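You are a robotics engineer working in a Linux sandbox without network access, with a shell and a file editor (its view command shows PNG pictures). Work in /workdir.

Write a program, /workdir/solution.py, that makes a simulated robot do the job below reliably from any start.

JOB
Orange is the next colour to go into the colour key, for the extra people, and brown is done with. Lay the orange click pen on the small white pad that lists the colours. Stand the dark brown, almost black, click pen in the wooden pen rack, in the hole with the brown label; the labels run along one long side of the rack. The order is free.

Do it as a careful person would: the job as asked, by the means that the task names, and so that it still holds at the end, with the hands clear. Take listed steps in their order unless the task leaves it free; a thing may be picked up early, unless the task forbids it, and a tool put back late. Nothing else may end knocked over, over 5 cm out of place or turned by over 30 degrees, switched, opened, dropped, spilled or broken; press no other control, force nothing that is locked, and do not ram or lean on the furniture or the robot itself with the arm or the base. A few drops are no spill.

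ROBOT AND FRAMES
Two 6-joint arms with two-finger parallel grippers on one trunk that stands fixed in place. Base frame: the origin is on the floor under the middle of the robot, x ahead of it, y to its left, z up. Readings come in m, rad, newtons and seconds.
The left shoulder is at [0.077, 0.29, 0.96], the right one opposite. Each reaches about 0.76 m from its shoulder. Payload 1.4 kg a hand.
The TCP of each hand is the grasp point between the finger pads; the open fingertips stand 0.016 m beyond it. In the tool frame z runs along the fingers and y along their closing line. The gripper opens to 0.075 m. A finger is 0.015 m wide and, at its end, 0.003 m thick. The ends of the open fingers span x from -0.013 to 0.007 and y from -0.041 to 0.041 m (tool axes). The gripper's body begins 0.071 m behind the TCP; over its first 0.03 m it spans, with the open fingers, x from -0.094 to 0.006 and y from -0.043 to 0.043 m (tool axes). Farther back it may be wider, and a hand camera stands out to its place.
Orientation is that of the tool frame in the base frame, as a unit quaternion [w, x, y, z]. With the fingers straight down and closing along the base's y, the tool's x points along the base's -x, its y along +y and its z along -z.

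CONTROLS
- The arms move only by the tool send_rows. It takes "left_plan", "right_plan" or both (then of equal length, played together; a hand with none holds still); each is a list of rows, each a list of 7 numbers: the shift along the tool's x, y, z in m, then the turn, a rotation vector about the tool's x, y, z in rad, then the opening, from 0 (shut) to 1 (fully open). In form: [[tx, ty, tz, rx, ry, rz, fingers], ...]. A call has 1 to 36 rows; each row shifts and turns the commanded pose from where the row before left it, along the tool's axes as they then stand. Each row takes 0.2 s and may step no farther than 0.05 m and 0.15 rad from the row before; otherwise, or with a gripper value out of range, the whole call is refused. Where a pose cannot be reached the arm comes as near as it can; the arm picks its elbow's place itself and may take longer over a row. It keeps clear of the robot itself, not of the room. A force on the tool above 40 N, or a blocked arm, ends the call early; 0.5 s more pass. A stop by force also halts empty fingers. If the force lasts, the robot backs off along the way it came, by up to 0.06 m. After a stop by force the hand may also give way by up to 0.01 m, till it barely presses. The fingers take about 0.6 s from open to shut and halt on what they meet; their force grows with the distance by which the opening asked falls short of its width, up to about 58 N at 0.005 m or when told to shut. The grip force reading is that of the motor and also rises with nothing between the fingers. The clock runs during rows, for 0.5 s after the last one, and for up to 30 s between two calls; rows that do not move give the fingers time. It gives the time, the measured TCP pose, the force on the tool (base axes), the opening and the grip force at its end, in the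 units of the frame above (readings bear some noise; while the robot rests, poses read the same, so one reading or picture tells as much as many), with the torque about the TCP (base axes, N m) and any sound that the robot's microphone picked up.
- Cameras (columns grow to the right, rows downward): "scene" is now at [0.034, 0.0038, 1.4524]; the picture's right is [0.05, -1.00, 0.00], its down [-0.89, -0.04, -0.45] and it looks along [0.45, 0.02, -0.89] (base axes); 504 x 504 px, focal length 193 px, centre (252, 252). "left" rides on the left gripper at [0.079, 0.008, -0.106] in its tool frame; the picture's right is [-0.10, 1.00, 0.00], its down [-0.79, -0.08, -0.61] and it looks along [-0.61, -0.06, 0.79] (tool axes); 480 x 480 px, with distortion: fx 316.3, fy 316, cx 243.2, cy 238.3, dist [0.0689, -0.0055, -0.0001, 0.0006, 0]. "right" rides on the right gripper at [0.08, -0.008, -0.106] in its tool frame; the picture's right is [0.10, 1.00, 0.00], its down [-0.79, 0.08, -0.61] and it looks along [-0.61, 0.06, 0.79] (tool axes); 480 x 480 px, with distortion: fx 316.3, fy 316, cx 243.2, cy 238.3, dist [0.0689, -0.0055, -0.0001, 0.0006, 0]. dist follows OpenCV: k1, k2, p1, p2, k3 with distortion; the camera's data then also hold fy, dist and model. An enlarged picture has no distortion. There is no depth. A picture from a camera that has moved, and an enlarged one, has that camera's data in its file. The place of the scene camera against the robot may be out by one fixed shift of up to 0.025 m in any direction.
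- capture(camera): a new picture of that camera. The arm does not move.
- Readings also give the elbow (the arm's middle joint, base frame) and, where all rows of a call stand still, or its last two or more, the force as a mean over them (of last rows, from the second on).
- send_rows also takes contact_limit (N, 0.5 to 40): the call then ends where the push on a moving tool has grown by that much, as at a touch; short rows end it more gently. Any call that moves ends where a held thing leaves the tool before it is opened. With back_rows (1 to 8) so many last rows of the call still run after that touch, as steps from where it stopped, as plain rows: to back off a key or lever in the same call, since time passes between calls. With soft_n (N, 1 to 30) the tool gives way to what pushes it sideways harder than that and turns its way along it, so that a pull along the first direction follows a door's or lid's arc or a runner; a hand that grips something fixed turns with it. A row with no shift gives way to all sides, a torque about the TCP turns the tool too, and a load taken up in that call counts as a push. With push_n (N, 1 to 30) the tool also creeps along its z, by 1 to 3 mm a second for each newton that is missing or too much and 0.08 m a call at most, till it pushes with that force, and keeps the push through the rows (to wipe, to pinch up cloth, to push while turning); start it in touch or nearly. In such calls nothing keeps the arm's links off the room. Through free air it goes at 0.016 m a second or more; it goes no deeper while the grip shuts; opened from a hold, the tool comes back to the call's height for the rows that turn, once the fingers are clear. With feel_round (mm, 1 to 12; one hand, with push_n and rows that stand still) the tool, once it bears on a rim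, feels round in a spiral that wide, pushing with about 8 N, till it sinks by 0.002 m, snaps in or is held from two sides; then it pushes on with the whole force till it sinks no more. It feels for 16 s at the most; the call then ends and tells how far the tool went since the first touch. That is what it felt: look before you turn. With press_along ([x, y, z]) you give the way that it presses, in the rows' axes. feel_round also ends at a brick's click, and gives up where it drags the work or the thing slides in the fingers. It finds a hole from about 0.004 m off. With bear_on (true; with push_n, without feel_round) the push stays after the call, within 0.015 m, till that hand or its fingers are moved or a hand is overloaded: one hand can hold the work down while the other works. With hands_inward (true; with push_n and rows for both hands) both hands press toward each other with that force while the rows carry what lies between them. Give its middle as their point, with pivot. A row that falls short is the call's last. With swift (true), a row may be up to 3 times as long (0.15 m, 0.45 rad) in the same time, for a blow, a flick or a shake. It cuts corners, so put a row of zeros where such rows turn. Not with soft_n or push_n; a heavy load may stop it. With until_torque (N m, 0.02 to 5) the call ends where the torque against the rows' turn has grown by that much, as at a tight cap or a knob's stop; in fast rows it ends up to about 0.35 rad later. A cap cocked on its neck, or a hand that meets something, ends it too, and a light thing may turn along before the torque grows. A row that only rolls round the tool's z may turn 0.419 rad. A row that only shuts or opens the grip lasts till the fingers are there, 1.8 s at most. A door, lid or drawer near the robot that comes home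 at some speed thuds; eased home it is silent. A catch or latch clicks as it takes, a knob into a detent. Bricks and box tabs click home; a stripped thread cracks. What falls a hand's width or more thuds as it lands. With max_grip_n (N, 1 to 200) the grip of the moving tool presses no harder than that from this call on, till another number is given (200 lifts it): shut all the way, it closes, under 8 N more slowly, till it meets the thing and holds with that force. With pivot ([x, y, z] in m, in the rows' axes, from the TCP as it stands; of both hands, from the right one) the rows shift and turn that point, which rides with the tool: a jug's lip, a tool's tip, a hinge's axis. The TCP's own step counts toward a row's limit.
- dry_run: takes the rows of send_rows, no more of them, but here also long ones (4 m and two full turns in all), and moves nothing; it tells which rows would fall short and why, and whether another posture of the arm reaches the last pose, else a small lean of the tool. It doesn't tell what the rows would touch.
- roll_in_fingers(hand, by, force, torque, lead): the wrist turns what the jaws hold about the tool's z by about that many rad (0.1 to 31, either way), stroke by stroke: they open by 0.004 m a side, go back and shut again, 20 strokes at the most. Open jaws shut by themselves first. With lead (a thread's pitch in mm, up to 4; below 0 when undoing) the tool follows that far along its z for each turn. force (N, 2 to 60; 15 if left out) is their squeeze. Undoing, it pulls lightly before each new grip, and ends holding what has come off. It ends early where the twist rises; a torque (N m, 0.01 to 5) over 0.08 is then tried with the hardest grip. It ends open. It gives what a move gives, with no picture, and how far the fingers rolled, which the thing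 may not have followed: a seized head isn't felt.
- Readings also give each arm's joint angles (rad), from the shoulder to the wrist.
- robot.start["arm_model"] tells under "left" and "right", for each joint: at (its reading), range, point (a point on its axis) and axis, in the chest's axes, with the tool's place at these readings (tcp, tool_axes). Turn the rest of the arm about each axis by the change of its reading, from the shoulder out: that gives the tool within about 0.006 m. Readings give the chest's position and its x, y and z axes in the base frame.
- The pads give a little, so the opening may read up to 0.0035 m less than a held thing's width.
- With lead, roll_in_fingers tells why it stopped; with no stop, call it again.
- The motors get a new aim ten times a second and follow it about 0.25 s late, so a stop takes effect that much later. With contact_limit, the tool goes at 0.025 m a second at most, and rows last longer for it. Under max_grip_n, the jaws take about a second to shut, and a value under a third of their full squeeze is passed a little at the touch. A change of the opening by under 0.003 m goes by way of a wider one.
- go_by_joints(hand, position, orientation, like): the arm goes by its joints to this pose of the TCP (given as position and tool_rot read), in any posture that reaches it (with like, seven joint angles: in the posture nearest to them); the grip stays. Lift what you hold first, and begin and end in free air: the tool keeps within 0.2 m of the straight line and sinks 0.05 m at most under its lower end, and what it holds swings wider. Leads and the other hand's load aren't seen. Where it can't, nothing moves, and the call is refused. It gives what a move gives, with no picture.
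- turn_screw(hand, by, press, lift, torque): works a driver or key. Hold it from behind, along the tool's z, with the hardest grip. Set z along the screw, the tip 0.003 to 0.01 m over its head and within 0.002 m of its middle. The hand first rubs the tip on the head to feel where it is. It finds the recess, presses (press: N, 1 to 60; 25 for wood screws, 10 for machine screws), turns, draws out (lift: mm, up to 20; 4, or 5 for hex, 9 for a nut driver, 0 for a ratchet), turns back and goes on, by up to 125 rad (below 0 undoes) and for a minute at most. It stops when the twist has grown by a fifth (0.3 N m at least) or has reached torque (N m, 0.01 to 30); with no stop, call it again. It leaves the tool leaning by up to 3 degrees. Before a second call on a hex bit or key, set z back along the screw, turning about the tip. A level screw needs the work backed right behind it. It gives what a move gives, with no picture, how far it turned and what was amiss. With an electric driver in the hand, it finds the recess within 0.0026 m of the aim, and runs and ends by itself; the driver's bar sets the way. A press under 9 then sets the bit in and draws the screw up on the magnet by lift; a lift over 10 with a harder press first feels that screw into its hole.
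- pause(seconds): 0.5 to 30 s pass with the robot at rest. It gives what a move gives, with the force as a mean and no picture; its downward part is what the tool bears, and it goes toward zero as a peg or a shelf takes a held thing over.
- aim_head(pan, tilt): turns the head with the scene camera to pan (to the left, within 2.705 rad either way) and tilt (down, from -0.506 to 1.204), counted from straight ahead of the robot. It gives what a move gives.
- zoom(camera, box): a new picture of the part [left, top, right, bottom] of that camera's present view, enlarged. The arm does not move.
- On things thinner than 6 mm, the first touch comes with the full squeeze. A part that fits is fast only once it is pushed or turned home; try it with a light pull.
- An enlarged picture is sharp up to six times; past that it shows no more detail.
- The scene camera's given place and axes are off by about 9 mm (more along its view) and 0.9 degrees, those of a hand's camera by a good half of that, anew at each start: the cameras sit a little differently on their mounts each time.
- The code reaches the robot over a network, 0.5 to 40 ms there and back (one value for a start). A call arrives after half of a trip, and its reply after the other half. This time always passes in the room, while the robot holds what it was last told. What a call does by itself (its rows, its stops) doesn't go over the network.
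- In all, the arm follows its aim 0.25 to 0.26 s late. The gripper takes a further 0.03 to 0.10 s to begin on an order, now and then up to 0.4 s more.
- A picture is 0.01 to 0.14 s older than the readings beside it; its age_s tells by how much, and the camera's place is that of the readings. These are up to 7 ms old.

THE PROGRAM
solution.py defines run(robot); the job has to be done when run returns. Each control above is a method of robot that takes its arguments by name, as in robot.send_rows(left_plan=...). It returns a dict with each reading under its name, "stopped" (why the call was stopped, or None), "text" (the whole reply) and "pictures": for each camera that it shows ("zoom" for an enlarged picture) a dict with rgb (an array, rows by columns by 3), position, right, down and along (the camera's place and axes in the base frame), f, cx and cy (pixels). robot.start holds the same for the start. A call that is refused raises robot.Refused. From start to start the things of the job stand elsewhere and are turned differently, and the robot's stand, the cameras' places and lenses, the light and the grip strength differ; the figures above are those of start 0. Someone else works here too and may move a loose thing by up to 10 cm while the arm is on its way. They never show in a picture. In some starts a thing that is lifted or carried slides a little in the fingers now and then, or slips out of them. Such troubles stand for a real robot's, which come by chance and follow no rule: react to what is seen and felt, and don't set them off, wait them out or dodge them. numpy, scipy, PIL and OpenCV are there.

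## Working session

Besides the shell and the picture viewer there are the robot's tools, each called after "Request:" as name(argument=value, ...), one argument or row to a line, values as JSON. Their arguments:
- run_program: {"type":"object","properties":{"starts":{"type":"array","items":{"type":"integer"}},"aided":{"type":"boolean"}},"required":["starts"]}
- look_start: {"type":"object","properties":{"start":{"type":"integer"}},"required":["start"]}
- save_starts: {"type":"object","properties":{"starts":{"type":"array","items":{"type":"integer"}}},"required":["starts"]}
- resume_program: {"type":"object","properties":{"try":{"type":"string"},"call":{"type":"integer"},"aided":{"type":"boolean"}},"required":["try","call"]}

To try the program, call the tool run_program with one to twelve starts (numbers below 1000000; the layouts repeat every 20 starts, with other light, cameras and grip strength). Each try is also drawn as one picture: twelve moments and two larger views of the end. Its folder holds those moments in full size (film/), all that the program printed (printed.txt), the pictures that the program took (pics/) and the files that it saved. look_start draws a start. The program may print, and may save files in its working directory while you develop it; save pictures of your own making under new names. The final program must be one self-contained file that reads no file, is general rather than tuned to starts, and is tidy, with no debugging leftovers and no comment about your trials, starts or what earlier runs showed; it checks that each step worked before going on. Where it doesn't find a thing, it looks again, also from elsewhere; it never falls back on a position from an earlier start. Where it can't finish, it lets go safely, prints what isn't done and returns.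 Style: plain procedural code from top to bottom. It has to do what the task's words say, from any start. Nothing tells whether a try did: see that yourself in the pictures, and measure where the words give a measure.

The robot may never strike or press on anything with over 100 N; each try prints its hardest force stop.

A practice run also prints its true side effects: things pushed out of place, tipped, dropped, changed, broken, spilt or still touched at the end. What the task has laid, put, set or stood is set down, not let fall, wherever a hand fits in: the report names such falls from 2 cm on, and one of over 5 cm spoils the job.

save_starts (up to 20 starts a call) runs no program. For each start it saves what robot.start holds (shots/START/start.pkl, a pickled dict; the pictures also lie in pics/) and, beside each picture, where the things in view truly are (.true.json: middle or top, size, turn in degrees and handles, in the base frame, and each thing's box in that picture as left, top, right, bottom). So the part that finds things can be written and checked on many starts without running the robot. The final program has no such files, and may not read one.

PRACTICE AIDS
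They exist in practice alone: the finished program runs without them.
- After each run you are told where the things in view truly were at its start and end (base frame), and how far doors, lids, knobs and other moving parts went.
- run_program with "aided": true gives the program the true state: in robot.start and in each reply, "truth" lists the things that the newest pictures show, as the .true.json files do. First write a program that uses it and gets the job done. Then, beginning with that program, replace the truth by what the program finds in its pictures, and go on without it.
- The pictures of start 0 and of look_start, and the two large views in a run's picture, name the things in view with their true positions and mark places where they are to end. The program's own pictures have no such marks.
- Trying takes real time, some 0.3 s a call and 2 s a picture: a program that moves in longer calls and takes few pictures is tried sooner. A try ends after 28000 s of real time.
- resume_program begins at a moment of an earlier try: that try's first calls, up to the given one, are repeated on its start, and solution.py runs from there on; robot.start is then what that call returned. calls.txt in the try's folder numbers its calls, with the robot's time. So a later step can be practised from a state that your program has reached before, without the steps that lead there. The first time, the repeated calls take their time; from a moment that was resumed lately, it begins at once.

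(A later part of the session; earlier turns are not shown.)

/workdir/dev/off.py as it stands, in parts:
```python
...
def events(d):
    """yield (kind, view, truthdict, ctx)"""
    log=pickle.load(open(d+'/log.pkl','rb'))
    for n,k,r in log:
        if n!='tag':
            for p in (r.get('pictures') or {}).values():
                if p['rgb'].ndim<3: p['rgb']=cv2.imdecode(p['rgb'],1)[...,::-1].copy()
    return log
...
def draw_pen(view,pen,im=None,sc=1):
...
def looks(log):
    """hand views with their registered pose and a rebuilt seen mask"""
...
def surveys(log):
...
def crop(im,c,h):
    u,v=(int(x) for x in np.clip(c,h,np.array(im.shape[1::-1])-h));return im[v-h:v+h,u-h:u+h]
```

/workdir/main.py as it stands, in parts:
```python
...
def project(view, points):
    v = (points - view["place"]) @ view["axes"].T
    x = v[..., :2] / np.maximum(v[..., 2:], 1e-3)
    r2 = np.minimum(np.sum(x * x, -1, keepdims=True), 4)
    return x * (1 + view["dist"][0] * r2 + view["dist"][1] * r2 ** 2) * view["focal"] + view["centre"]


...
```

Request:
run_program(
  starts=[13,12,3,15],
  aided=true,
)

```text
start 13: the program ran to its end; ended at 232 s after 86 calls; force stops 0; side effects: none; picture: runs/016_start13/film.png
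truly, at the start (base frame, m): orange click pen middle [0.381, -0.134, 0.765], turned 124.0 degrees; color key pad middle [0.644, -0.278, 0.763], turned 108.0 degrees; brown click pen middle [0.336, -0.156, 0.765], turned -42.0 degrees; brown rack hole top [0.377, 0.104, 0.77], turned -45.0 degrees; pen rack middle [0.368, 0.113, 0.789], turned -45.0 degrees; brown pen clip middle [0.303, -0.127, 0.772], turned to -0.0 degrees (shut 0.0, open 9.0); orange pen clip middle [0.407, -0.171, 0.772], turned to -0.0 degrees (shut 0.0, open 9.0); brown pen button middle [0.289, -0.114, 0.765], slid to -0.0 (shut 0.0, open 0.008); orange pen button middle [0.417, -0.187, 0.765], slid to -0.0 (shut 0.0, open 0.008); red pen button middle [0.503, 0.134, 0.765], slid to -0.0 (shut 0.0, open 0.008); lime green pen button middle [0.539, 0.015, 0.765], slid to -0.0 (shut 0.0, open 0.008); green pen button middle [0.532, 0.128, 0.765], slid to 0.0035 (shut 0.0, open 0.008); blue pen button middle [0.551, 0.028, 0.765], slid to 0.0035 (shut 0.0, open 0.008); coaster middle [0.403, 0.276, 0.763], turned -45.0 degrees; blue pen clip middle [0.56, 0.013, 0.769], turned to -0.0 degrees (shut 0.0, open 9.0); lime green pen clip middle [0.559, 0.01, 0.765], turned to -0.0 degrees (shut 0.0, open 9.0)
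truly, at the end (base frame, m): orange click pen middle [0.641, -0.284, 0.772], turned -165.0 degrees; color key pad middle [0.644, -0.278, 0.763], turned 108.0 degrees; brown click pen middle [0.376, 0.108, 0.837], turned -65.0 degrees; brown rack hole top [0.377, 0.104, 0.77], turned -45.0 degrees; yellow pencil middle [0.229, 0.462, 0.763], turned 48.0 degrees; eraser middle [0.156, 0.481, 0.766], turned 35.0 degrees; notepad middle [0.311, 0.389, 0.763], turned -48.0 degrees; coaster middle [0.403, 0.276, 0.763], turned -45.0 degrees; brown pen button middle [0.374, 0.114, 0.9], slid to -0.0 (shut 0.0, open 0.008); brown pen clip middle [0.374, 0.105, 0.882], turned to -0.0 degrees (shut 0.0, open 9.0); pen rack middle [0.368, 0.113, 0.789], turned -45.0 degrees; left table drawer middle [0.283, 0.184, 0.67], slid to 0.0 (shut 0.0, open 0.3); teal pen clip middle [0.495, 0.179, 0.769], turned to -0.0 degrees (shut 0.0, open 9.0); teal click pen middle [0.529, 0.208, 0.765], turned 49.0 degrees
truly, parts that move: brown pen clip turns from 0 (shut) to 9 (open) degrees: -0 at the start, -0 to -0 on the way, -0 at the end; orange pen clip turns from 0 (shut) to 9 (open) degrees: -0 at the start, -0 to -0 on the way, -0 at the end; brown pen button slides from 0 (shut) to 8 (open) mm: -0 at the start, -0 to -0 on the way, -0 at the end; orange pen button slides from 0 (shut) to 8 (open) mm: -0 at the start, -0 to -0 on the way, -0 at the end; red pen button slides from 0 (shut) to 8 (open) mm: -0 at the start, -0 to -0 on the way, -0 at the end; lime green pen button slides from 0 (shut) to 8 (open) mm: -0 at the start, -0 to -0 on the way, -0 at the end; green pen button slides from 0 (shut) to 8 (open) mm: 3.5 at the start, 3.5 to 3.5 on the way, 3.5 at the end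; blue pen button slides from 0 (shut) to 8 (open) mm: 3.5 at the start, 3.5 to 3.5 on the way, 3.5 at the end

start 12: the program ran to its end; ended at 214 s after 81 calls; force stops 0; side effects: none; picture: runs/016_start12/film.png
truly, at the start (base frame, m): orange click pen middle [0.447, -0.189, 0.765], turned 5.0 degrees; color key pad middle [0.64, -0.355, 0.763], turned 49.0 degrees; brown click pen middle [0.352, -0.086, 0.765], turned -48.0 degrees; brown rack hole top [0.377, 0.104, 0.77], turned -45.0 degrees; pen rack middle [0.368, 0.113, 0.789], turned -45.0 degrees; brown pen button middle [0.309, -0.039, 0.765], slid to -0.0 (shut 0.0, open 0.008); brown pen clip middle [0.322, -0.053, 0.772], turned to -0.0 degrees (shut 0.0, open 9.0); orange pen button middle [0.384, -0.195, 0.765], slid to -0.0 (shut 0.0, open 0.008); orange pen clip middle [0.403, -0.193, 0.772], turned to -0.0 degrees (shut 0.0, open 9.0); teal pen button middle [0.487, 0.16, 0.765], slid to -0.0 (shut 0.0, open 0.008); red pen button middle [0.503, 0.134, 0.765], slid to -0.0 (shut 0.0, open 0.008); purple pen button middle [0.5, 0.158, 0.765], slid to -0.0 (shut 0.0, open 0.008); red pen clip middle [0.512, 0.151, 0.771], turned to -0.0 degrees (shut 0.0, open 9.0); coaster middle [0.403, 0.276, 0.763], turned -45.0 degrees; lime green pen button middle [0.539, 0.015, 0.765], slid to -0.0 (shut 0.0, open 0.008); purple pen clip middle [0.518, 0.168, 0.769], turned to -0.0 degrees (shut 0.0, open 9.0)
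truly, at the end (base frame, m): orange click pen middle [0.642, -0.352, 0.772], turned -40.0 degrees; color key pad middle [0.639, -0.358, 0.763], turned 49.0 degrees; brown click pen middle [0.378, 0.101, 0.837], turned 131.0 degrees; brown rack hole top [0.377, 0.104, 0.77], turned -45.0 degrees; yellow pencil middle [0.229, 0.462, 0.763], turned 48.0 degrees; notepad middle [0.311, 0.389, 0.763], turned -48.0 degrees; coaster middle [0.403, 0.276, 0.763], turned -45.0 degrees; brown pen button middle [0.379, 0.1, 0.901], slid to -0.0 (shut 0.0, open 0.008); brown pen clip middle [0.378, 0.093, 0.881], turned to -0.0 degrees (shut 0.0, open 9.0); pen rack middle [0.368, 0.113, 0.789], turned -45.0 degrees; left table drawer middle [0.283, 0.184, 0.67], slid to 0.0 (shut 0.0, open 0.3); teal pen clip middle [0.495, 0.179, 0.769], turned to -0.0 degrees (shut 0.0, open 9.0); teal click pen middle [0.529, 0.208, 0.765], turned 49.0 degrees
truly, parts that move: brown pen button slides from 0 (shut) to 8 (open) mm: -0 at the start, -0 to -0 on the way, -0 at the end; brown pen clip turns from 0 (shut) to 9 (open) degrees: -0 at the start, -0 to -0 on the way, -0 at the end; orange pen button slides from 0 (shut) to 8 (open) mm: -0 at the start, -0 to -0 on the way, -0 at the end; orange pen clip turns from 0 (shut) to 9 (open) degrees: -0 at the start, -0 to -0 on the way, -0 at the end; teal pen button slides from 0 (shut) to 8 (open) mm: -0 at the start, -0 to -0 on the way, -0 at the end; red pen button slides from 0 (shut) to 8 (open) mm: -0 at the start, -0 to -0 on the way, -0 at the end; purple pen button slides from 0 (shut) to 8 (open) mm: -0 at the start, -0 to -0 on the way, -0 at the end; red pen clip turns from 0 (shut) to 9 (open) degrees: -0 at the start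, -0 to -0 on the way, -0 at the end

start 3: the program ran to its end; ended at 242 s after 92 calls; force stops 0; side effects: none; picture: runs/016_start3/film.png
truly, at the start (base frame, m): orange click pen middle [0.441, -0.024, 0.765], turned 87.0 degrees; color key pad middle [0.593, -0.262, 0.763], turned 95.0 degrees; brown click pen middle [0.316, 0.056, 0.765], turned 124.0 degrees; brown rack hole top [0.377, 0.175, 0.77], turned -45.0 degrees; pen rack middle [0.368, 0.184, 0.789], turned -45.0 degrees; brown pen clip middle [0.341, 0.019, 0.772], turned to -0.0 degrees (shut 0.0, open 9.0); orange pen button middle [0.437, -0.088, 0.765], slid to -0.0 (shut 0.0, open 0.008); brown pen button middle [0.352, 0.003, 0.765], slid to -0.0 (shut 0.0, open 0.008); orange pen clip middle [0.438, -0.069, 0.772], turned to -0.0 degrees (shut 0.0, open 9.0); red pen button middle [0.503, 0.204, 0.765], slid to -0.0 (shut 0.0, open 0.008); lime green pen button middle [0.539, 0.085, 0.765], slid to -0.0 (shut 0.0, open 0.008); green pen button middle [0.532, 0.199, 0.765], slid to 0.0035 (shut 0.0, open 0.008); blue pen button middle [0.551, 0.099, 0.765], slid to 0.0035 (shut 0.0, open 0.008); coaster middle [0.403, 0.346, 0.763], turned -45.0 degrees; blue pen clip middle [0.56, 0.084, 0.769], turned to -0.0 degrees (shut 0.0, open 9.0); green pen clip middle [0.547, 0.207, 0.769], turned to -0.0 degrees (shut 0.0, open 9.0)
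truly, at the end (base frame, m): orange click pen middle [0.594, -0.262, 0.772], turned 4.0 degrees; color key pad middle [0.593, -0.264, 0.763], turned 95.0 degrees; brown click pen middle [0.377, 0.171, 0.837], turned 90.0 degrees; brown rack hole top [0.377, 0.175, 0.77], turned -45.0 degrees; notepad middle [0.311, 0.46, 0.763], turned -48.0 degrees; yellow pencil middle [0.229, 0.533, 0.763], turned 48.0 degrees; eraser middle [0.156, 0.552, 0.766], turned 35.0 degrees; coaster middle [0.403, 0.346, 0.763], turned -45.0 degrees; brown pen clip middle [0.373, 0.162, 0.881], turned to -0.0 degrees (shut 0.0, open 9.0); pen rack middle [0.368, 0.184, 0.789], turned -45.0 degrees; teal pen clip middle [0.495, 0.249, 0.769], turned to -0.0 degrees (shut 0.0, open 9.0); teal pen button middle [0.487, 0.231, 0.765], slid to -0.0 (shut 0.0, open 0.008); teal click pen middle [0.529, 0.279, 0.765], turned 49.0 degrees; purple pen button middle [0.5, 0.229, 0.765], slid to -0.0 (shut 0.0, open 0.008); purple click pen middle [0.543, 0.276, 0.765], turned 48.0 degrees; purple pen clip middle [0.518, 0.239, 0.769], turned to -0.0 degrees (shut 0.0, open 9.0)
truly, parts that move: brown pen clip turns from 0 (shut) to 9 (open) degrees: -0 at the start, -0 to -0 on the way, -0 at the end; orange pen button slides from 0 (shut) to 8 (open) mm: -0 at the start, -0 to -0 on the way, -0 at the end; brown pen button slides from 0 (shut) to 8 (open) mm: -0 at the start, -0 to -0 on the way, -0 at the end; orange pen clip turns from 0 (shut) to 9 (open) degrees: -0 at the start, -0 to -0 on the way, -0 at the end; red pen button slides from 0 (shut) to 8 (open) mm: -0 at the start, -0 to -0 on the way, -0 at the end; lime green pen button slides from 0 (shut) to 8 (open) mm: -0 at the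 start, -0 to -0 on the way, -0 at the end; green pen button slides from 0 (shut) to 8 (open) mm: 3.5 at the start, 3.5 to 3.5 on the way, 3.5 at the end; blue pen button slides from 0 (shut) to 8 (open) mm: 3.5 at the start, 3.5 to 3.5 on the way, 3.5 at the end

start 15: the program ran to its end; ended at 303 s after 108 calls; force stops 0; side effects: none; picture: runs/016_start15/film.png
truly, at the start (base frame, m): orange click pen middle [0.514, -0.02, 0.765], turned 136.0 degrees; color key pad middle [0.618, -0.222, 0.763], turned 98.0 degrees; brown click pen middle [0.377, -0.078, 0.765], turned -9.0 degrees; brown rack hole top [0.412, 0.139, 0.77], turned -45.0 degrees; brown pen clip middle [0.333, -0.071, 0.772], turned to -0.0 degrees (shut 0.0, open 9.0); brown pen button middle [0.314, -0.068, 0.765], slid to -0.0 (shut 0.0, open 0.008); pen rack middle [0.403, 0.148, 0.789], turned -45.0 degrees; orange pen clip middle [0.547, -0.05, 0.772], turned to -0.0 degrees (shut 0.0, open 9.0); orange pen button middle [0.561, -0.064, 0.765], slid to -0.0 (shut 0.0, open 0.008); lime green pen button middle [0.574, 0.05, 0.765], slid to -0.0 (shut 0.0, open 0.008); coaster middle [0.438, 0.311, 0.763], turned -45.0 degrees; teal pen button middle [0.522, 0.195, 0.765], slid to -0.0 (shut 0.0, open 0.008); lime green pen clip middle [0.594, 0.045, 0.765], turned to -0.0 degrees (shut 0.0, open 9.0); blue pen clip middle [0.595, 0.049, 0.769], turned to -0.0 degrees (shut 0.0, open 9.0); red pen button middle [0.539, 0.169, 0.765], slid to -0.0 (shut 0.0, open 0.008); teal pen clip middle [0.53, 0.214, 0.769], turned to -0.0 degrees (shut 0.0, open 9.0)
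truly, at the end (base frame, m): orange click pen middle [0.617, -0.217, 0.772], turned -172.0 degrees; color key pad middle [0.618, -0.222, 0.763], turned 98.0 degrees; brown click pen middle [0.415, 0.143, 0.837], turned -141.0 degrees; brown rack hole top [0.412, 0.139, 0.77], turned -45.0 degrees; yellow pencil middle [0.264, 0.498, 0.763], turned 48.0 degrees; eraser middle [0.191, 0.516, 0.766], turned 35.0 degrees; notepad middle [0.347, 0.424, 0.763], turned -48.0 degrees; coaster middle [0.438, 0.311, 0.763], turned -45.0 degrees; brown pen button middle [0.42, 0.147, 0.9], slid to -0.0 (shut 0.0, open 0.008); pen rack middle [0.403, 0.148, 0.789], turned -45.0 degrees; teal pen clip middle [0.53, 0.214, 0.769], turned to -0.0 degrees (shut 0.0, open 9.0); teal pen button middle [0.522, 0.195, 0.765], slid to -0.0 (shut 0.0, open 0.008); teal click pen middle [0.564, 0.243, 0.765], turned 49.0 degrees
truly, parts that move: brown pen clip turns from 0 (shut) to 9 (open) degrees: -0 at the start, -0 to -0 on the way, -0 at the end; brown pen button slides from 0 (shut) to 8 (open) mm: -0 at the start, -0 to -0 on the way, -0 at the end; orange pen clip turns from 0 (shut) to 9 (open) degrees: -0 at the start, -0 to -0 on the way, -0 at the end; orange pen button slides from 0 (shut) to 8 (open) mm: -0 at the start, -0 to -0 on the way, -0 at the end; lime green pen button slides from 0 (shut) to 8 (open) mm: -0 at the start, -0 to -0 on the way, -0 at the end; teal pen button slides from 0 (shut) to 8 (open) mm: -0 at the start, -0 to -0 on the way, -0 at the end; lime green pen clip turns from 0 (shut) to 9 (open) degrees: -0 at the start, -0 to -0 on the way, -0 at the end; blue pen clip turns from 0 (shut) to 9 (open) degrees: -0 at the start, -0 to -0 on the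 way, -0 at the end
```

```bash
cd /workdir; for s in 13 12 3 15; do echo == $s; cat runs/016_start$s/printed.txt; done; cut -c1-190 runs/016_start13/trace.txt
```

```text
== 13
== 12
== 3
== 15
13 find_pad [ 633.4 -274.7] 17.1 0.9
13 find_pen orange [ 376.4 -132.   765. ] 124.0 0.79
13 find_pen brown [ 329.9 -154.   765. ] -41.9 0.79
13 survey rack [365.9 114.5] 134.2 hole [0.375  0.1052 0.818 ]
17 calibrate_eye right [ -4.    0.4 129.5]
18 look right sure=True shift[-2.7 -2.4 -5. ] twist[-0.2  1.4 -2. ] at[ 367.2 -141.5  922.2]
23 calibrate_eye left [ -4.1  -5.  133. ]
24 look left sure=True shift[3.  4.6 6.3] twist[-0.6  1.   3.7] at[401.6 385.2 938.1]
25 plan_move orange right f+1 lean-25 s55 deep0.0 roll0 
27 look right sure=True shift[-2.1 -4.4 -1.7] twist[-0.2  0.7 -2.1] at[ 367.5 -117.8  861.9]
27 find_pen orange [ 375.6 -131.5  765. ] 123.2 0.79
30 settle miss[-0.5 -0.8 -1.1] [-0.1  0.1 -0.1]
31 look right sure=True shift[-1.3 -4.4 -2.6] twist[-0.3  0.4 -1.7] at[ 365.8 -116.9  787.7]
31 find_pen orange [ 375.8 -130.7  765. ] 124.1 0.62
32 glide miss[-1.6 -0.5  0.3] F[1.2, 0.8, 2.5]
32 touch_down miss[-1.6 -0.5  0.3] F[1.2, 0.8, 2.5]
33 set_grip 0 w0.0088 f27.4 at[ 364.9 -115.8  776. ]
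34 take_pen f+1 lean-25 s55 deep0.4
36 look right sure=True shift[-7.6  3.4 -6.2] twist[ 0.7  1.9 -2.1] at[ 611.5 -271.3  828.4]
36 find_pad [ 632.1 -275. ] 17.1 0.48
38 look right sure=True shift[-9.   1.1 -6.7] twist[ 1.  2. -2.] at[ 607.8 -283.6  787.1]
39 glide miss[-0.8 -1.5  0.8] F[-1.6, -1.0, 2.4]
39 touch_down miss[-0.8 -1.5  1.6] F[-1.6, -1.0, 2.4]
40 set_grip 0.022 w0.0218 f0.1 at[ 613.1 -280.6  784.5]
48 find_pad [ 633.5 -274.7] 17.1 0.88
48 find_pen orange [ 629.6 -281.5  772. ] -166.4 0.79
48 find_pen brown [ 329.9 -154.   765. ] -41.9 0.8
48 survey rack [365.9 114.5] 134.2 hole [0.375  0.1052 0.818 ]
48 plan_move brown right f+1 lean20 s80 deep0.0 roll0 
50 look left sure=True shift[-3.2  5.1 -0.2] twist[0.2 2.9 2.9] at[365.7 202.9 961.1]
52 look right sure=True shift[-4.7 -5.5 -5.8] twist[-0.9 -1.  -2.3] at[ 323.4 -149.   858.5]
52 find_pen brown [ 331.  -152.7  765. ] -43.1 0.55
54 settle miss[0.2 0.1 0.1] [-0.1  0.2  0.2]
55 look right sure=True shift[-3.5 -5.4 -4.9] twist[-0.9 -1.4 -2.2] at[ 321.1 -142.   790.6]
55 find_pen brown [ 331.1 -152.6  765. ] -43.7 0.6
56 glide miss[-0.   0.5 -0.7] F[0.4, -1.2, 3.1]
56 touch_down miss[-0.   0.5 -0.9] F[0.4, -1.2, 3.1]
57 set_grip 0 w0.0086 f39.3 at[ 319.9 -142.9  774. ]
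58 take_pen f+1 lean20 s79 deep-1.7
59 watch_from_side 0.91 [-1.6 -0.4  0. ]
61 watch_from_head 0.98 [375.  105.2 818. ]
62 watch_from_side 0.85 [-1.9 -0.4  0. ]
62 measure_held_pen tip[-4.8  0.5 36.2] tilt[-3.3 -1.4] err[ 0.1 -1.8  0.1] g[0.91, 0.95] f+1 lean19 s82 deep0.0 shift[-1.  -1.6 -5.1]
65 settle miss[ 0.9 -0.7 -1.4] [-0.4  0.1 -0.1]
66 watch_from_head 0.81 [375.  105.2 818. ]
67 watch_from_side 0.85 [-2.1 -0.3  0. ]
67 measure_held_pen tip[ 0.6 -1.7  8.6] tilt[-0.5 -0.6] err[ 0.2 -1.   0.6] g[0.88, 0.95] f+1 lean18 s82 deep-0.0 shift[-0.6 -1.6 -5.2]
69 settle miss[ 0.2 -0.2  0.8] [ 0.2 -0.1 -0.1]
70 watch_from_head 0.81 [375.  105.2 818. ]
71 watch_from_side 0.85 [-2.2 -0.2  0. ]
71 measure_held_pen tip[-0.2 -0.2 10.6] tilt[-0.5 -0.1] err[ 0.4 -1.   0.6] g[0.86, 0.96] f+1 lean18 s82 deep-0.0 shift[-0.3 -1.4 -5.2]
72 glide miss[-2.5 -0.7 -0.7] F[0.0, -0.3, 1.8]
73 watch_from_head 0.69 [374.9 105.1 818. ]
74 watch_from_side 0.81 [-2.4 -0.3  0. ]
74 measure_held_pen tip[ -1.7  -0.1 -13.5] tilt[-0.   2.3] err[ 0.3 -1.8  0.4] g[0.85, 0.85] f+1 lean21 s82 deep-0.0 shift[ 0.4 -4.1 -5.3]
75 glide miss[0.5 1.1 3.4] F[-2.5, -4.7, 1.5]
76 set_grip 0.036 w0.036 f0.1 at[374.5  95.6 860.3]
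86 find_pad [ 633.5 -274.7] 17.1 0.88
86 standing_score 1.24
86 find_pen orange [ 629.6 -281.6  772. ] -166.5 0.79
86 survey rack [365.9 114.5] 134.2 hole [0.375  0.1052 0.818 ]
real 494
```

View /workdir/runs/016_start13/film.png

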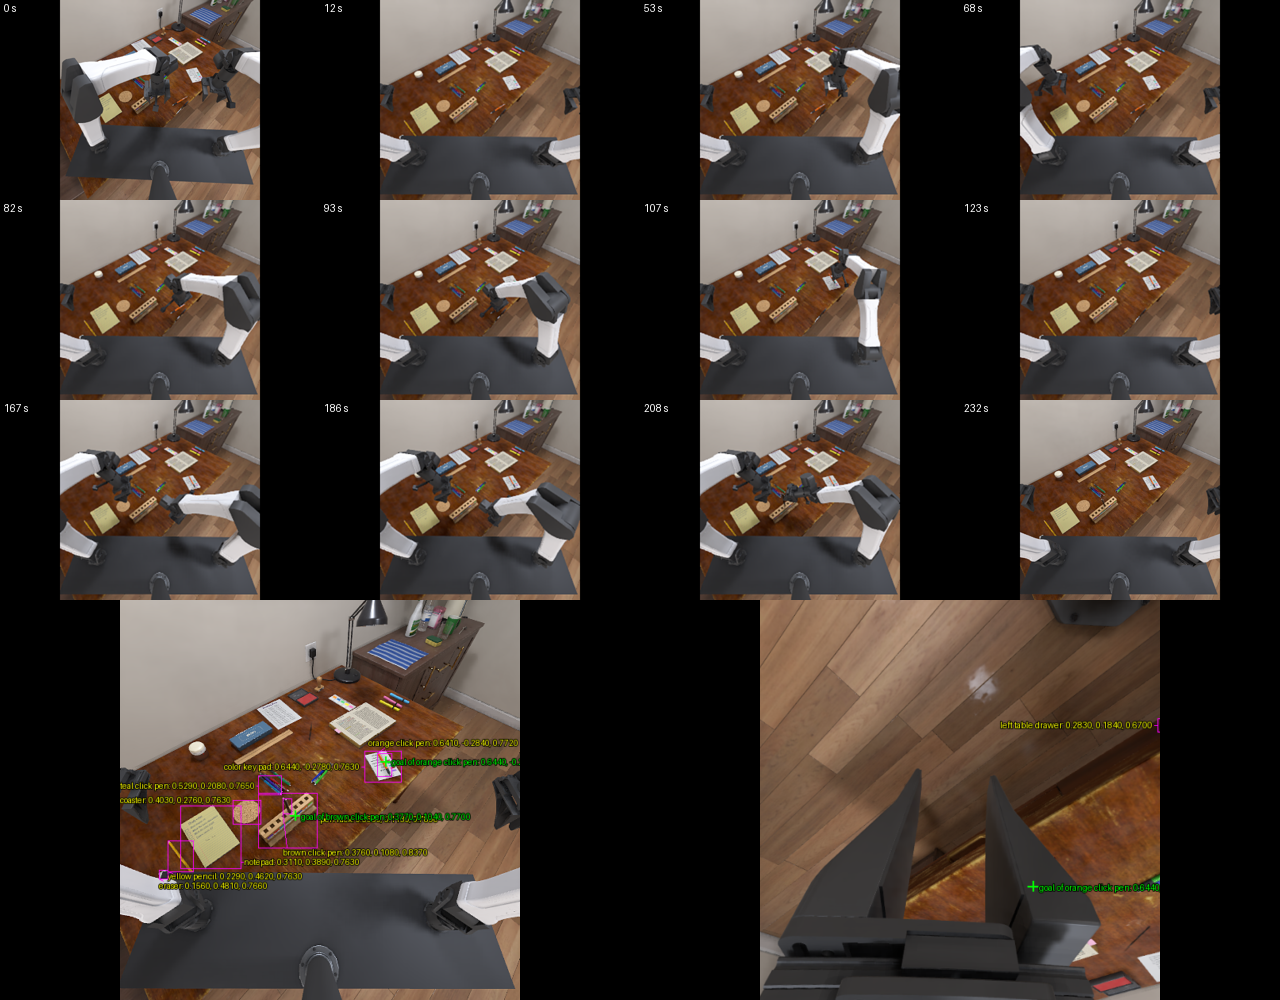

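Request:
run_program(
  starts=[16,17,18,19],
  aided=true,
)

```text
start 16: the program ran to its end; ended at 695 s after 175 calls; force stops 0; side effects: none; picture: runs/017_start16/film.png
truly, at the start (base frame, m): orange click pen middle [0.4, -0.149, 0.765], turned 42.0 degrees; color key pad middle [0.652, -0.257, 0.763], turned -65.0 degrees; brown click pen middle [0.369, -0.004, 0.765], turned -34.0 degrees; brown rack hole top [0.342, 0.139, 0.77], turned -45.0 degrees; orange pen clip middle [0.367, -0.179, 0.772], turned to -0.0 degrees (shut 0.0, open 9.0); orange pen button middle [0.352, -0.192, 0.765], slid to -0.0 (shut 0.0, open 0.008); brown pen clip middle [0.331, 0.021, 0.772], turned to -0.0 degrees (shut 0.0, open 9.0); brown pen button middle [0.316, 0.032, 0.765], slid to -0.0 (shut 0.0, open 0.008); pen rack middle [0.332, 0.148, 0.789], turned -45.0 degrees; lime green pen button middle [0.503, 0.05, 0.765], slid to -0.0 (shut 0.0, open 0.008); blue pen button middle [0.516, 0.063, 0.765], slid to 0.0035 (shut 0.0, open 0.008); blue pen clip middle [0.525, 0.049, 0.769], turned to -0.0 degrees (shut 0.0, open 9.0); lime green pen clip middle [0.524, 0.045, 0.765], turned to -0.0 degrees (shut 0.0, open 9.0); coaster middle [0.368, 0.311, 0.763], turned -45.0 degrees; red click pen middle [0.507, 0.219, 0.765], turned 52.0 degrees; lime green click pen middle [0.557, 0.014, 0.765], turned -34.0 degrees
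truly, at the end (base frame, m): orange click pen middle [0.647, -0.249, 0.772], turned 11.0 degrees; color key pad middle [0.652, -0.258, 0.763], turned -65.0 degrees; brown click pen middle [0.369, -0.004, 0.765], turned -34.0 degrees; brown rack hole top [0.342, 0.139, 0.77], turned -45.0 degrees; notepad middle [0.276, 0.424, 0.763], turned -48.0 degrees; yellow pencil middle [0.194, 0.498, 0.763], turned 48.0 degrees; coaster middle [0.368, 0.311, 0.763], turned -45.0 degrees; pen rack middle [0.332, 0.148, 0.789], turned -45.0 degrees; teal pen clip middle [0.459, 0.214, 0.769], turned to -0.0 degrees (shut 0.0, open 9.0); teal click pen middle [0.494, 0.243, 0.765], turned 49.0 degrees; teal pen button middle [0.451, 0.195, 0.765], slid to -0.0 (shut 0.0, open 0.008); purple click pen middle [0.508, 0.241, 0.765], turned 48.0 degrees; purple pen button middle [0.465, 0.193, 0.765], slid to -0.0 (shut 0.0, open 0.008); purple pen clip middle [0.482, 0.203, 0.769], turned to -0.0 degrees (shut 0.0, open 9.0); red pen clip middle [0.477, 0.186, 0.771], turned to -0.0 degrees (shut 0.0, open 9.0); red click pen middle [0.507, 0.219, 0.765], turned 52.0 degrees
truly, parts that move: orange pen clip turns from 0 (shut) to 9 (open) degrees: -0 at the start, -0 to -0 on the way, -0 at the end; orange pen button slides from 0 (shut) to 8 (open) mm: -0 at the start, -0 to -0 on the way, -0 at the end; brown pen clip turns from 0 (shut) to 9 (open) degrees: -0 at the start, -0 to -0 on the way, -0 at the end; brown pen button slides from 0 (shut) to 8 (open) mm: -0 at the start, -0 to -0 on the way, -0 at the end; lime green pen button slides from 0 (shut) to 8 (open) mm: -0 at the start, -0 to -0 on the way, -0 at the end; blue pen button slides from 0 (shut) to 8 (open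) mm: 3.5 at the start, 3.5 to 3.5 on the way, 3.5 at the end; blue pen clip turns from 0 (shut) to 9 (open) degrees: -0 at the start, -0 to -0 on the way, -0 at the end; lime green pen clip turns from 0 (shut) to 9 (open) degrees: -0 at the start, -0 to -0 on the way, -0 at the end
Looking again, as the brown pen is not where it was.
Looking again, as the brown pen is not where it was.
Looking again, as the brown pen is not where it was.
Looking again, as the brown pen is not where it was.
Looking again, as the brown pen is not where it was.
Looking again, as the brown pen is not where it was.
Looking again, as the brown pen is not where it was.
Looking again, as the brown pen is not where it was.
Not done: the brown pen is not in its place.

start 17: the program ran to its end; ended at 298 s after 106 calls; force stops 0; side effects: none; picture: runs/017_start17/film.png
truly, at the start (base frame, m): orange click pen middle [0.507, -0.117, 0.765], turned 58.0 degrees; color key pad middle [0.605, -0.228, 0.763], turned -52.0 degrees; brown click pen middle [0.377, -0.128, 0.765], turned -120.0 degrees; brown rack hole top [0.342, 0.139, 0.77], turned -45.0 degrees; pen rack middle [0.332, 0.148, 0.789], turned -45.0 degrees; brown pen clip middle [0.399, -0.09, 0.772], turned to -0.0 degrees (shut 0.0, open 9.0); orange pen button middle [0.473, -0.171, 0.765], slid to -0.0 (shut 0.0, open 0.008); orange pen clip middle [0.483, -0.155, 0.772], turned to -0.0 degrees (shut 0.0, open 9.0); brown pen button middle [0.409, -0.073, 0.765], slid to -0.0 (shut 0.0, open 0.008); lime green pen button middle [0.503, 0.05, 0.765], slid to -0.0 (shut 0.0, open 0.008); teal pen clip middle [0.459, 0.214, 0.769], turned to -0.0 degrees (shut 0.0, open 9.0); blue pen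 button middle [0.516, 0.063, 0.765], slid to 0.0035 (shut 0.0, open 0.008); blue pen clip middle [0.525, 0.049, 0.769], turned to -0.0 degrees (shut 0.0, open 9.0); lime green pen clip middle [0.524, 0.045, 0.765], turned to -0.0 degrees (shut 0.0, open 9.0); coaster middle [0.368, 0.311, 0.763], turned -45.0 degrees; red click pen middle [0.507, 0.219, 0.765], turned 52.0 degrees
truly, at the end (base frame, m): orange click pen middle [0.605, -0.23, 0.772], turned 24.0 degrees; color key pad middle [0.605, -0.228, 0.763], turned -52.0 degrees; brown click pen middle [0.345, 0.139, 0.837], turned 180.0 degrees; brown rack hole top [0.342, 0.139, 0.77], turned -45.0 degrees; notepad middle [0.276, 0.424, 0.763], turned -48.0 degrees; yellow pencil middle [0.194, 0.498, 0.763], turned 48.0 degrees; coaster middle [0.368, 0.311, 0.763], turned -45.0 degrees; pen rack middle [0.332, 0.148, 0.789], turned -45.0 degrees; teal pen clip middle [0.459, 0.214, 0.769], turned to -0.0 degrees (shut 0.0, open 9.0); teal click pen middle [0.494, 0.243, 0.765], turned 49.0 degrees; teal pen button middle [0.451, 0.195, 0.765], slid to -0.0 (shut 0.0, open 0.008); purple click pen middle [0.508, 0.241, 0.765], turned 48.0 degrees; purple pen button middle [0.465, 0.193, 0.765], slid to -0.0 (shut 0.0, open 0.008); purple pen clip middle [0.482, 0.203, 0.769], turned to -0.0 degrees (shut 0.0, open 9.0); red pen clip middle [0.477, 0.186, 0.771], turned to -0.0 degrees (shut 0.0, open 9.0); red click pen middle [0.507, 0.219, 0.765], turned 52.0 degrees
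truly, parts that move: brown pen clip turns from 0 (shut) to 9 (open) degrees: -0 at the start, -0 to -0 on the way, -0 at the end; orange pen button slides from 0 (shut) to 8 (open) mm: -0 at the start, -0 to -0 on the way, -0 at the end; orange pen clip turns from 0 (shut) to 9 (open) degrees: -0 at the start, -0 to -0 on the way, -0 at the end; brown pen button slides from 0 (shut) to 8 (open) mm: -0 at the start, -0 to -0 on the way, -0 at the end; lime green pen button slides from 0 (shut) to 8 (open) mm: -0 at the start, -0 to -0 on the way, -0 at the end; teal pen clip turns from 0 (shut) to 9 (open) degrees: -0 at the start, -0 to -0 on the way, -0 at the end; blue pen button slides from 0 (shut) to 8 (open) mm: 3.5 at the start, 3.5 to 3.5 on the way, 3.5 at the end; blue pen clip turns from 0 (shut) to 9 (open) degrees: -0 at the start, -0 to -0 on the way, -0 at the end

start 18: the program ran to its end; ended at 862 s after 292 calls; force stops 0; side effects: none; picture: runs/017_start18/film.png
truly, at the start (base frame, m): orange click pen middle [0.413, -0.078, 0.765], turned 0.0 degrees; color key pad middle [0.612, -0.164, 0.763], turned -80.0 degrees; brown click pen middle [0.497, 0.04, 0.765], turned -9.0 degrees; brown rack hole top [0.377, 0.175, 0.77], turned -45.0 degrees; pen rack middle [0.368, 0.184, 0.789], turned -45.0 degrees; orange pen clip middle [0.369, -0.077, 0.772], turned to -0.0 degrees (shut 0.0, open 9.0); orange pen button middle [0.349, -0.077, 0.765], slid to -0.0 (shut 0.0, open 0.008); brown pen button middle [0.434, 0.05, 0.765], slid to -0.0 (shut 0.0, open 0.008); brown pen clip middle [0.453, 0.047, 0.772], turned to -0.0 degrees (shut 0.0, open 9.0); teal pen button middle [0.487, 0.231, 0.765], slid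 to -0.0 (shut 0.0, open 0.008); red pen button middle [0.503, 0.205, 0.765], slid to -0.0 (shut 0.0, open 0.008); purple pen button middle [0.5, 0.229, 0.765], slid to -0.0 (shut 0.0, open 0.008); red pen clip middle [0.512, 0.222, 0.771], turned to -0.0 degrees (shut 0.0, open 9.0); lime green pen button middle [0.539, 0.085, 0.765], slid to -0.0 (shut 0.0, open 0.008); green pen button middle [0.532, 0.199, 0.765], slid to 0.0035 (shut 0.0, open 0.008); coaster middle [0.403, 0.347, 0.763], turned -45.0 degrees
truly, at the end (base frame, m): orange click pen middle [0.413, -0.078, 0.765], turned 0.0 degrees; color key pad middle [0.612, -0.164, 0.763], turned -80.0 degrees; brown click pen middle [0.382, 0.175, 0.837], turned -180.0 degrees; brown rack hole top [0.377, 0.175, 0.77], turned -45.0 degrees; notepad middle [0.311, 0.46, 0.763], turned -48.0 degrees; yellow pencil middle [0.229, 0.533, 0.763], turned 48.0 degrees; eraser middle [0.155, 0.552, 0.766], turned 35.0 degrees; coaster middle [0.403, 0.347, 0.763], turned -45.0 degrees; brown pen button middle [0.389, 0.175, 0.9], slid to -0.0 (shut 0.0, open 0.008); brown pen clip middle [0.386, 0.167, 0.881], turned to -0.0 degrees (shut 0.0, open 9.0); pen rack middle [0.368, 0.184, 0.789], turned -45.0 degrees; teal click pen middle [0.529, 0.279, 0.765], turned 49.0 degrees; purple click pen middle [0.543, 0.276, 0.765], turned 48.0 degrees; red click pen middle [0.543, 0.255, 0.765], turned 52.0 degrees; red pen button middle [0.503, 0.205, 0.765], slid to -0.0 (shut 0.0, open 0.008); green pen button middle [0.532, 0.199, 0.765], slid to 0.0035 (shut 0.0, open 0.008)
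truly, parts that move: orange pen clip turns from 0 (shut) to 9 (open) degrees: -0 at the start, -0 to -0 on the way, -0 at the end; orange pen button slides from 0 (shut) to 8 (open) mm: -0 at the start, -0 to -0 on the way, -0 at the end; brown pen button slides from 0 (shut) to 8 (open) mm: -0 at the start, -0 to -0 on the way, -0 at the end; brown pen clip turns from 0 (shut) to 9 (open) degrees: -0 at the start, -0 to -0 on the way, -0 at the end; teal pen button slides from 0 (shut) to 8 (open) mm: -0 at the start, -0 to -0 on the way, -0 at the end; red pen button slides from 0 (shut) to 8 (open) mm: -0 at the start, -0 to -0 on the way, -0 at the end; purple pen button slides from 0 (shut) to 8 (open) mm: -0 at the start, -0 to -0 on the way, -0 at the end; red pen clip turns from 0 (shut) to 9 (open) degrees: -0 at the start, -0 to -0 on the way, -0 at the end
Looking again, as the orange pen or its place is not to be seen.
Looking again, as the orange pen or its place is not to be seen.
Looking again, as the orange pen or its place is not to be seen.
Looking again, as the orange pen or its place is not to be seen.
Looking again, as the orange pen or its place is not to be seen.
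Looking again, as the orange pen or its place is not to be seen.
Looking again, as the orange pen or its place is not to be seen.
Looking again, as the orange pen or its place is not to be seen.
Not done: the orange pen is not in its place.

start 19: the program ran to its end; ended at 299 s after 104 calls; force stops 0; side effects: none; picture: runs/017_start19/film.png
truly, at the start (base frame, m): orange click pen middle [0.398, -0.038, 0.765], turned 63.0 degrees; color key pad middle [0.516, -0.123, 0.763], turned 57.0 degrees; brown click pen middle [0.303, -0.092, 0.765], turned -51.0 degrees; brown rack hole top [0.341, 0.139, 0.77], turned -45.0 degrees; brown pen clip middle [0.275, -0.057, 0.772], turned to -0.0 degrees (shut 0.0, open 9.0); orange pen clip middle [0.378, -0.078, 0.772], turned to -0.0 degrees (shut 0.0, open 9.0); orange pen button middle [0.369, -0.095, 0.765], slid to -0.0 (shut 0.0, open 0.008); brown pen button middle [0.263, -0.042, 0.765], slid to -0.0 (shut 0.0, open 0.008); pen rack middle [0.332, 0.149, 0.789], turned -45.0 degrees; teal pen button middle [0.451, 0.195, 0.765], slid to -0.0 (shut 0.0, open 0.008); red pen button middle [0.468, 0.169, 0.765], slid to -0.0 (shut 0.0, open 0.008); purple pen button middle [0.464, 0.193, 0.765], slid to -0.0 (shut 0.0, open 0.008); red pen clip middle [0.477, 0.187, 0.771], turned to -0.0 degrees (shut 0.0, open 9.0); lime green pen button middle [0.503, 0.05, 0.765], slid to -0.0 (shut 0.0, open 0.008); coaster middle [0.368, 0.311, 0.763], turned -45.0 degrees; lime green pen clip middle [0.524, 0.046, 0.765], turned to -0.0 degrees (shut 0.0, open 9.0)
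truly, at the end (base frame, m): orange click pen middle [0.51, -0.13, 0.772], turned -33.0 degrees; color key pad middle [0.516, -0.123, 0.763], turned 57.0 degrees; brown click pen middle [0.343, 0.142, 0.837], turned -141.0 degrees; brown rack hole top [0.341, 0.139, 0.77], turned -45.0 degrees; notepad middle [0.276, 0.425, 0.763], turned -48.0 degrees; yellow pencil middle [0.194, 0.498, 0.763], turned 48.0 degrees; coaster middle [0.368, 0.311, 0.763], turned -45.0 degrees; brown pen button middle [0.345, 0.144, 0.901], slid to -0.0 (shut 0.0, open 0.008); pen rack middle [0.332, 0.149, 0.789], turned -45.0 degrees; teal pen clip middle [0.459, 0.214, 0.769], turned to -0.0 degrees (shut 0.0, open 9.0); teal click pen middle [0.494, 0.243, 0.765], turned 49.0 degrees; teal pen button middle [0.451, 0.195, 0.765], slid to -0.0 (shut 0.0, open 0.008); purple click pen middle [0.508, 0.241, 0.765], turned 48.0 degrees; purple pen button middle [0.464, 0.193, 0.765], slid to -0.0 (shut 0.0, open 0.008); purple pen clip middle [0.482, 0.203, 0.769], turned to -0.0 degrees (shut 0.0, open 9.0); red pen clip middle [0.477, 0.187, 0.771], turned to -0.0 degrees (shut 0.0, open 9.0)
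truly, parts that move: brown pen clip turns from 0 (shut) to 9 (open) degrees: -0 at the start, -0 to -0 on the way, -0 at the end; orange pen clip turns from 0 (shut) to 9 (open) degrees: -0 at the start, -0 to -0 on the way, -0 at the end; orange pen button slides from 0 (shut) to 8 (open) mm: -0 at the start, -0 to -0 on the way, -0 at the end; brown pen button slides from 0 (shut) to 8 (open) mm: -0 at the start, -0 to -0 on the way, -0 at the end; teal pen button slides from 0 (shut) to 8 (open) mm: -0 at the start, -0 to -0 on the way, -0 at the end; red pen button slides from 0 (shut) to 8 (open) mm: -0 at the start, -0 to -0 on the way, -0 at the end; purple pen button slides from 0 (shut) to 8 (open) mm: -0 at the start, -0 to -0 on the way, -0 at the end; red pen clip turns from 0 (shut) to 9 (open) degrees: -0 at the start, -0 to -0 on the way, -0 at the end
```

```bash
cd /workdir; cut -c1-190 runs/017_start16/trace.txt | head -60; echo; cut -c1-190 runs/017_start18/trace.txt | head -50
```

```text
13 find_pad [ 648.4 -252.9] 25.5 0.57
13 find_pen orange [ 393.5 -148.3  765. ] 43.4 0.7
13 find_pen brown [358.   -1.1 765. ] -32.5 0.74
13 survey rack [319.9 148.7] 136.1 hole [0.3292 0.1397 0.818 ]
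17 calibrate_eye right [ -6.6  -4.1 130.1]
18 look right sure=True shift[-8.3  3.  -0.7] twist[-0.4 -3.   3.4] at[ 361.7 -106.8  929. ]
23 calibrate_eye left [ -7.5  -4.6 138.9]
24 look left sure=True shift[-14.5  -3.2   0.2] twist[-2.5 -0.4  1.8] at[324.9 438.  931.5]
25 plan_move orange right f-1 lean-30 s80 deep0.0 roll0 
27 look right sure=True shift[-6.2  1.8  4.6] twist[-1.8 -3.3  2.3] at[ 386.4 -162.8  864.1]
27 find_pen orange [ 393.6 -147.4  765. ] 42.6 0.64
30 settle miss[ 0.6 -0.2  0.1] [ 0.2 -0.2  0. ]
31 look right sure=True shift[-6.   3.5  4.1] twist[-1.9 -3.2  2.5] at[ 382.3 -156.9  788.8]
31 find_pen orange [ 392.4 -148.3  765. ] 42.6 0.53
32 settle miss[ 0.2 -0.2 -0.3] [-0.2  0.1 -0.1]
33 look right sure=True shift[-6.2  3.4  3.9] twist[-1.8 -3.2  2.6] at[ 380.4 -159.6  788.7]
33 find_pen orange [ 392.1 -148.6  765. ] 42.8 0.53
34 glide miss[-2.7 -0.6  1.8] F[-0.8, -1.5, 6.4]
35 touch_down miss[-2.5 -0.9  2. ] F[-1.8, -0.7, 6.4]
36 set_grip 0 w0.0087 f32.3 at[ 379.4 -160.2  777.1]
37 take_pen f-1 lean-30 s81 deep1.9
39 look right sure=True shift[-5.3  5.7  2.7] twist[-2.3 -2.2  2.8] at[ 633.6 -251.1  828. ]
39 find_pad [ 649.1 -253. ] 25.8 0.58
41 look right sure=True shift[-5.   5.1  2.9] twist[-2.5 -2.1  2.6] at[ 633.9 -254.3  803.4]
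42 glide miss[-0.2  1.6  2.4] F[0.2, 0.9, 0.9]
43 touch_down miss[-0.3  1.5  0.2] F[-2.7, 0.5, 3.3]
44 set_grip 0.022 w0.0217 f0.1 at[ 631.9 -254.2  784.1]
52 find_pad [ 649.  -253.6] 25.8 0.58
52 find_pen orange [ 644.7 -244.4  772. ] 11.9 0.73
52 find_pen brown [358.  -1. 765.] -32.5 0.74
52 survey rack [319.9 148.8] 136.1 hole [0.3292 0.1397 0.818 ]
52 plan_move brown right f+1 lean20 s80 deep0.0 roll0 
54 look left sure=True shift[-14.5   2.3   1.9] twist[-2.2  1.4  1.8] at[323.1 236.5 963.6]
56 look right sure=True shift[-11.7  10.4   3.6] twist[ 0.5 -2.1  3.2] at[336.5  10.  857.9]
56 find_pen brown [358.8  -1.9 765. ] -33.6 0.71
58 settle miss[-0.9 -0.8  0.3] [-0.   0.1  0.2]
59 look right sure=True shift[-11.1  11.9   2.3] twist[ 0.2 -1.9  3.4] at[345.7   7.4 788.6]
59 find_pen brown [427. -45. 765.] 149.7 0.7
59 TROUBLE the brown pen is not where it was
67 find_pad [ 649.  -253.6] 25.8 0.58
67 find_pen orange [ 644.5 -244.5  772. ] 11.8 0.73
67 find_pen brown [357.9  -1.  765. ] -32.5 0.74
67 survey rack [319.9 148.7] 136.1 hole [0.3292 0.1397 0.818 ]
67 plan_move brown right f+1 lean20 s80 deep0.0 roll0 
69 look left sure=True shift[-14.8   2.3   1.2] twist[-2.2  1.6  1.7] at[321.8 230.4 960.4]
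71 look right sure=True shift[-11.4  11.2   3.4] twist[ 0.3 -1.9  3.3] at[345.6   3.9 859.7]
71 find_pen brown [357.9  -2.5 765. ] -32.5 0.67
73 settle miss[-0.7 -1.2 -0. ] [-0.3  0.1 -0.1]
74 look right sure=True shift[-11.2  12.2   2.7] twist[ 0.3 -1.9  3.5] at[344.5   5.5 788.9]
74 find_pen brown [427.3 -44.9 765. ] 150.5 0.69
74 TROUBLE the brown pen is not where it was
82 find_pad [ 649.  -253.6] 25.8 0.59
82 find_pen orange [ 644.6 -244.5  772. ] 11.8 0.73
82 find_pen brown [358.5  -1.4 765. ] -32.6 0.74
82 survey rack [319.9 148.7] 136.1 hole [0.3292 0.1397 0.818 ]
82 plan_move brown right f+1 lean20 s80 deep0.0 roll0 
84 look left sure=True shift[-15.    1.9   1.2] twist[-2.   1.5  1.7] at[322.1 231.8 961.9]
86 look right sure=True shift[-11.6  10.2   3.5] twist[ 0.6 -2.   3.1] at[342.6   3.4 859.4]
86 find_pen brown [357.9  -2.5 765. ] -32.6 0.69
89 settle miss[-0.1  0.4 -0.2] [-0.1  0.1 -0.1]

13 find_pad None 
13 find_pen orange [420.1 -81.6 765. ] -0.1 0.64
13 find_pen brown [502.8  36.9 765. ] -9.3 0.84
13 survey rack [371.8 180.6] 135.5 hole [0.381  0.1715 0.818 ]
19 calibrate_eye right [  5.4  -3.9 130.9]
20 look right sure=True shift[ 3.2 -1.3  2. ] twist[ 1.  -1.  -1.8] at[ 401.5 -139.7  933.4]
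25 calibrate_eye left [  8.   -2.7 134.1]
26 look left sure=True shift[ 6.5 -9.2 -3.4] twist[-3.3 -1.5  3.3] at[376.8 488.9 927.5]
29 look right sure=True shift[2.3 0.4 4. ] twist[ 1.4 -1.9 -2.5] at[ 259.8 -338.9  962.4]
29 find_pad None 
31 look right sure=True shift[ 3.8 -2.8  3.4] twist[ 1.3 -1.1 -2.1] at[ 367.8 -224.8  930.5]
31 find_pad None 
33 look right sure=True shift[ 1.6 -0.6 -1.4] twist[ 0.8 -0.5 -1.9] at[249.2 -97.  953.2]
33 find_pad None 
36 look left sure=True shift[ 4.3 -9.3 -2.8] twist[-3.2 -0.6  3.3] at[258.2 340.  960.2]
36 find_pad None 
38 look left sure=True shift[ 3.9 -3.5 -0.8] twist[-2.5  0.6  3.1] at[367.3 225.8 933.5]
38 find_pad None 
40 look left sure=True shift[ 3.1 -1.  -3. ] twist[-1.4  1.6  3. ] at[249.2 102.  956.9]
40 find_pad None 
41 TROUBLE the orange pen or its place is not to be seen
47 find_pad None 
47 find_pen orange [420.1 -81.6 765. ] -0.1 0.64
47 find_pen brown [502.8  36.9 765. ] -9.1 0.84
47 survey rack [371.8 180.6] 135.5 hole [0.381  0.1715 0.818 ]
49 look right sure=True shift[ 2.  -1.7  4. ] twist[ 1.6 -1.9 -2.1] at[ 260.4 -342.1  966.1]
49 find_pad None 
51 look right sure=True shift[ 3.8 -2.5  3.4] twist[ 1.2 -1.  -1.9] at[ 368.8 -222.7  931.1]
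51 find_pad None 
53 look right sure=True shift[ 1.7 -0.4 -1.4] twist[ 0.7 -0.5 -2.1] at[249.9 -97.2 954.2]
53 find_pad None 
56 look left sure=True shift[ 4.1 -9.  -2.4] twist[-3.2 -0.4  3.3] at[261.8 332.2 960.8]
56 find_pad None 
58 look left sure=True shift[ 4.4 -3.3 -0.8] twist[-2.7  0.5  3.2] at[366.8 226.1 932.3]
58 find_pad None 
60 look left sure=True shift[ 3.4 -1.2 -2.8] twist[-1.3  1.4  3. ] at[250.8 100.4 956.8]
60 find_pad None 
61 TROUBLE the orange pen or its place is not to be seen
67 find_pad None 
67 find_pen orange [420.1 -81.6 765. ] -0.1 0.64
67 find_pen brown [502.8  36.9 765. ] -9.3 0.84
67 survey rack [371.8 180.6] 135.5 hole [0.381  0.1715 0.818 ]
69 look right sure=True shift[ 2.2 -1.8  4. ] twist[ 1.6 -1.8 -2.1] at[ 260.6 -340.7  966.6]
69 find_pad None 
71 look right sure=True shift[ 3.9 -2.6  3.4] twist[ 1.3 -1.  -2.1] at[ 368.1 -221.9  931.1]
71 find_pad None 
73 look right sure=True shift[ 1.6 -0.4 -1.4] twist[ 0.7 -0.5 -1.9] at[249.3 -97.3 954.4]
73 find_pad None 
76 look left sure=True shift[ 4.2 -9.3 -2.5] twist[-3.1 -0.4  3.1] at[262.  332.6 960.4]
76 find_pad None 
```

```bash
cd /workdir; cat dev/tile.py; cat > dev/a.py <<'E'
from off import *
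log=events('runs/017_start16')
ims=[]
for i,v,T in looks(log):
    if i in (56,59):
        ims.append(draw_pen(v,None))
        ims.append((np.dstack([v['plain'],v['grey'],v['dark']])*255*(0.4+0.6*v['seen'][...,None])).astype(np.uint8))
log=events('runs/017_start18')
i,v,T,k=next(surveys(log))
c=project(v,np.array([0.618,-0.168,0.767]))
ims.append(crop(draw_pen(v,None),c,240))
ims.append(crop((np.dstack([v['white']]*3)*255).astype(np.uint8),c,240))
print(v['rgb'][int(c[1])-5:int(c[1])+5,int(c[0])+30:int(c[0])+40].mean((0,1)), v['rgb'].shape)
cv2.imwrite('dev/t.png',np.vstack([np.hstack([ims[0],ims[2],ims[4]]),np.hstack([ims[1],ims[3],ims[5]])]))
E
dev/py dev/a.py
```

```text
import sys,cv2,numpy as np,os
def tile(ims,n,out,labels=None,size=None):
    H=max(i.shape[0] for i in ims);W=max(i.shape[1] for i in ims)
    o=[]
    for k,i in enumerate(ims):
        c=np.zeros((H,W,3),np.uint8);c[:i.shape[0],:i.shape[1]]=i if i.ndim==3 else i[...,None]
        if size: c=cv2.resize(c,(size,int(size*H/W)),interpolation=cv2.INTER_AREA)
        if labels: cv2.putText(c,str(labels[k]),(4,16),0,0.5,(0,255,255),1)
        o.append(c)
    while len(o)%n:o.append(0*o[0])
    cv2.imwrite(out,np.vstack([np.hstack(o[i:i+n]) for i in range(0,len(o),n)]))
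if __name__=='__main__':
    n=int(sys.argv[1]);size=int(sys.argv[2]);fs=sys.argv[3:]
    tile([cv2.imread(f) for f in fs],n,'dev/t.png',[f.split('/')[1][:3]+' '+os.path.basename(f)[:-4] for f in fs],size or None)
[213.4432 212.9294 215.7861] (1008, 1512, 3)
```

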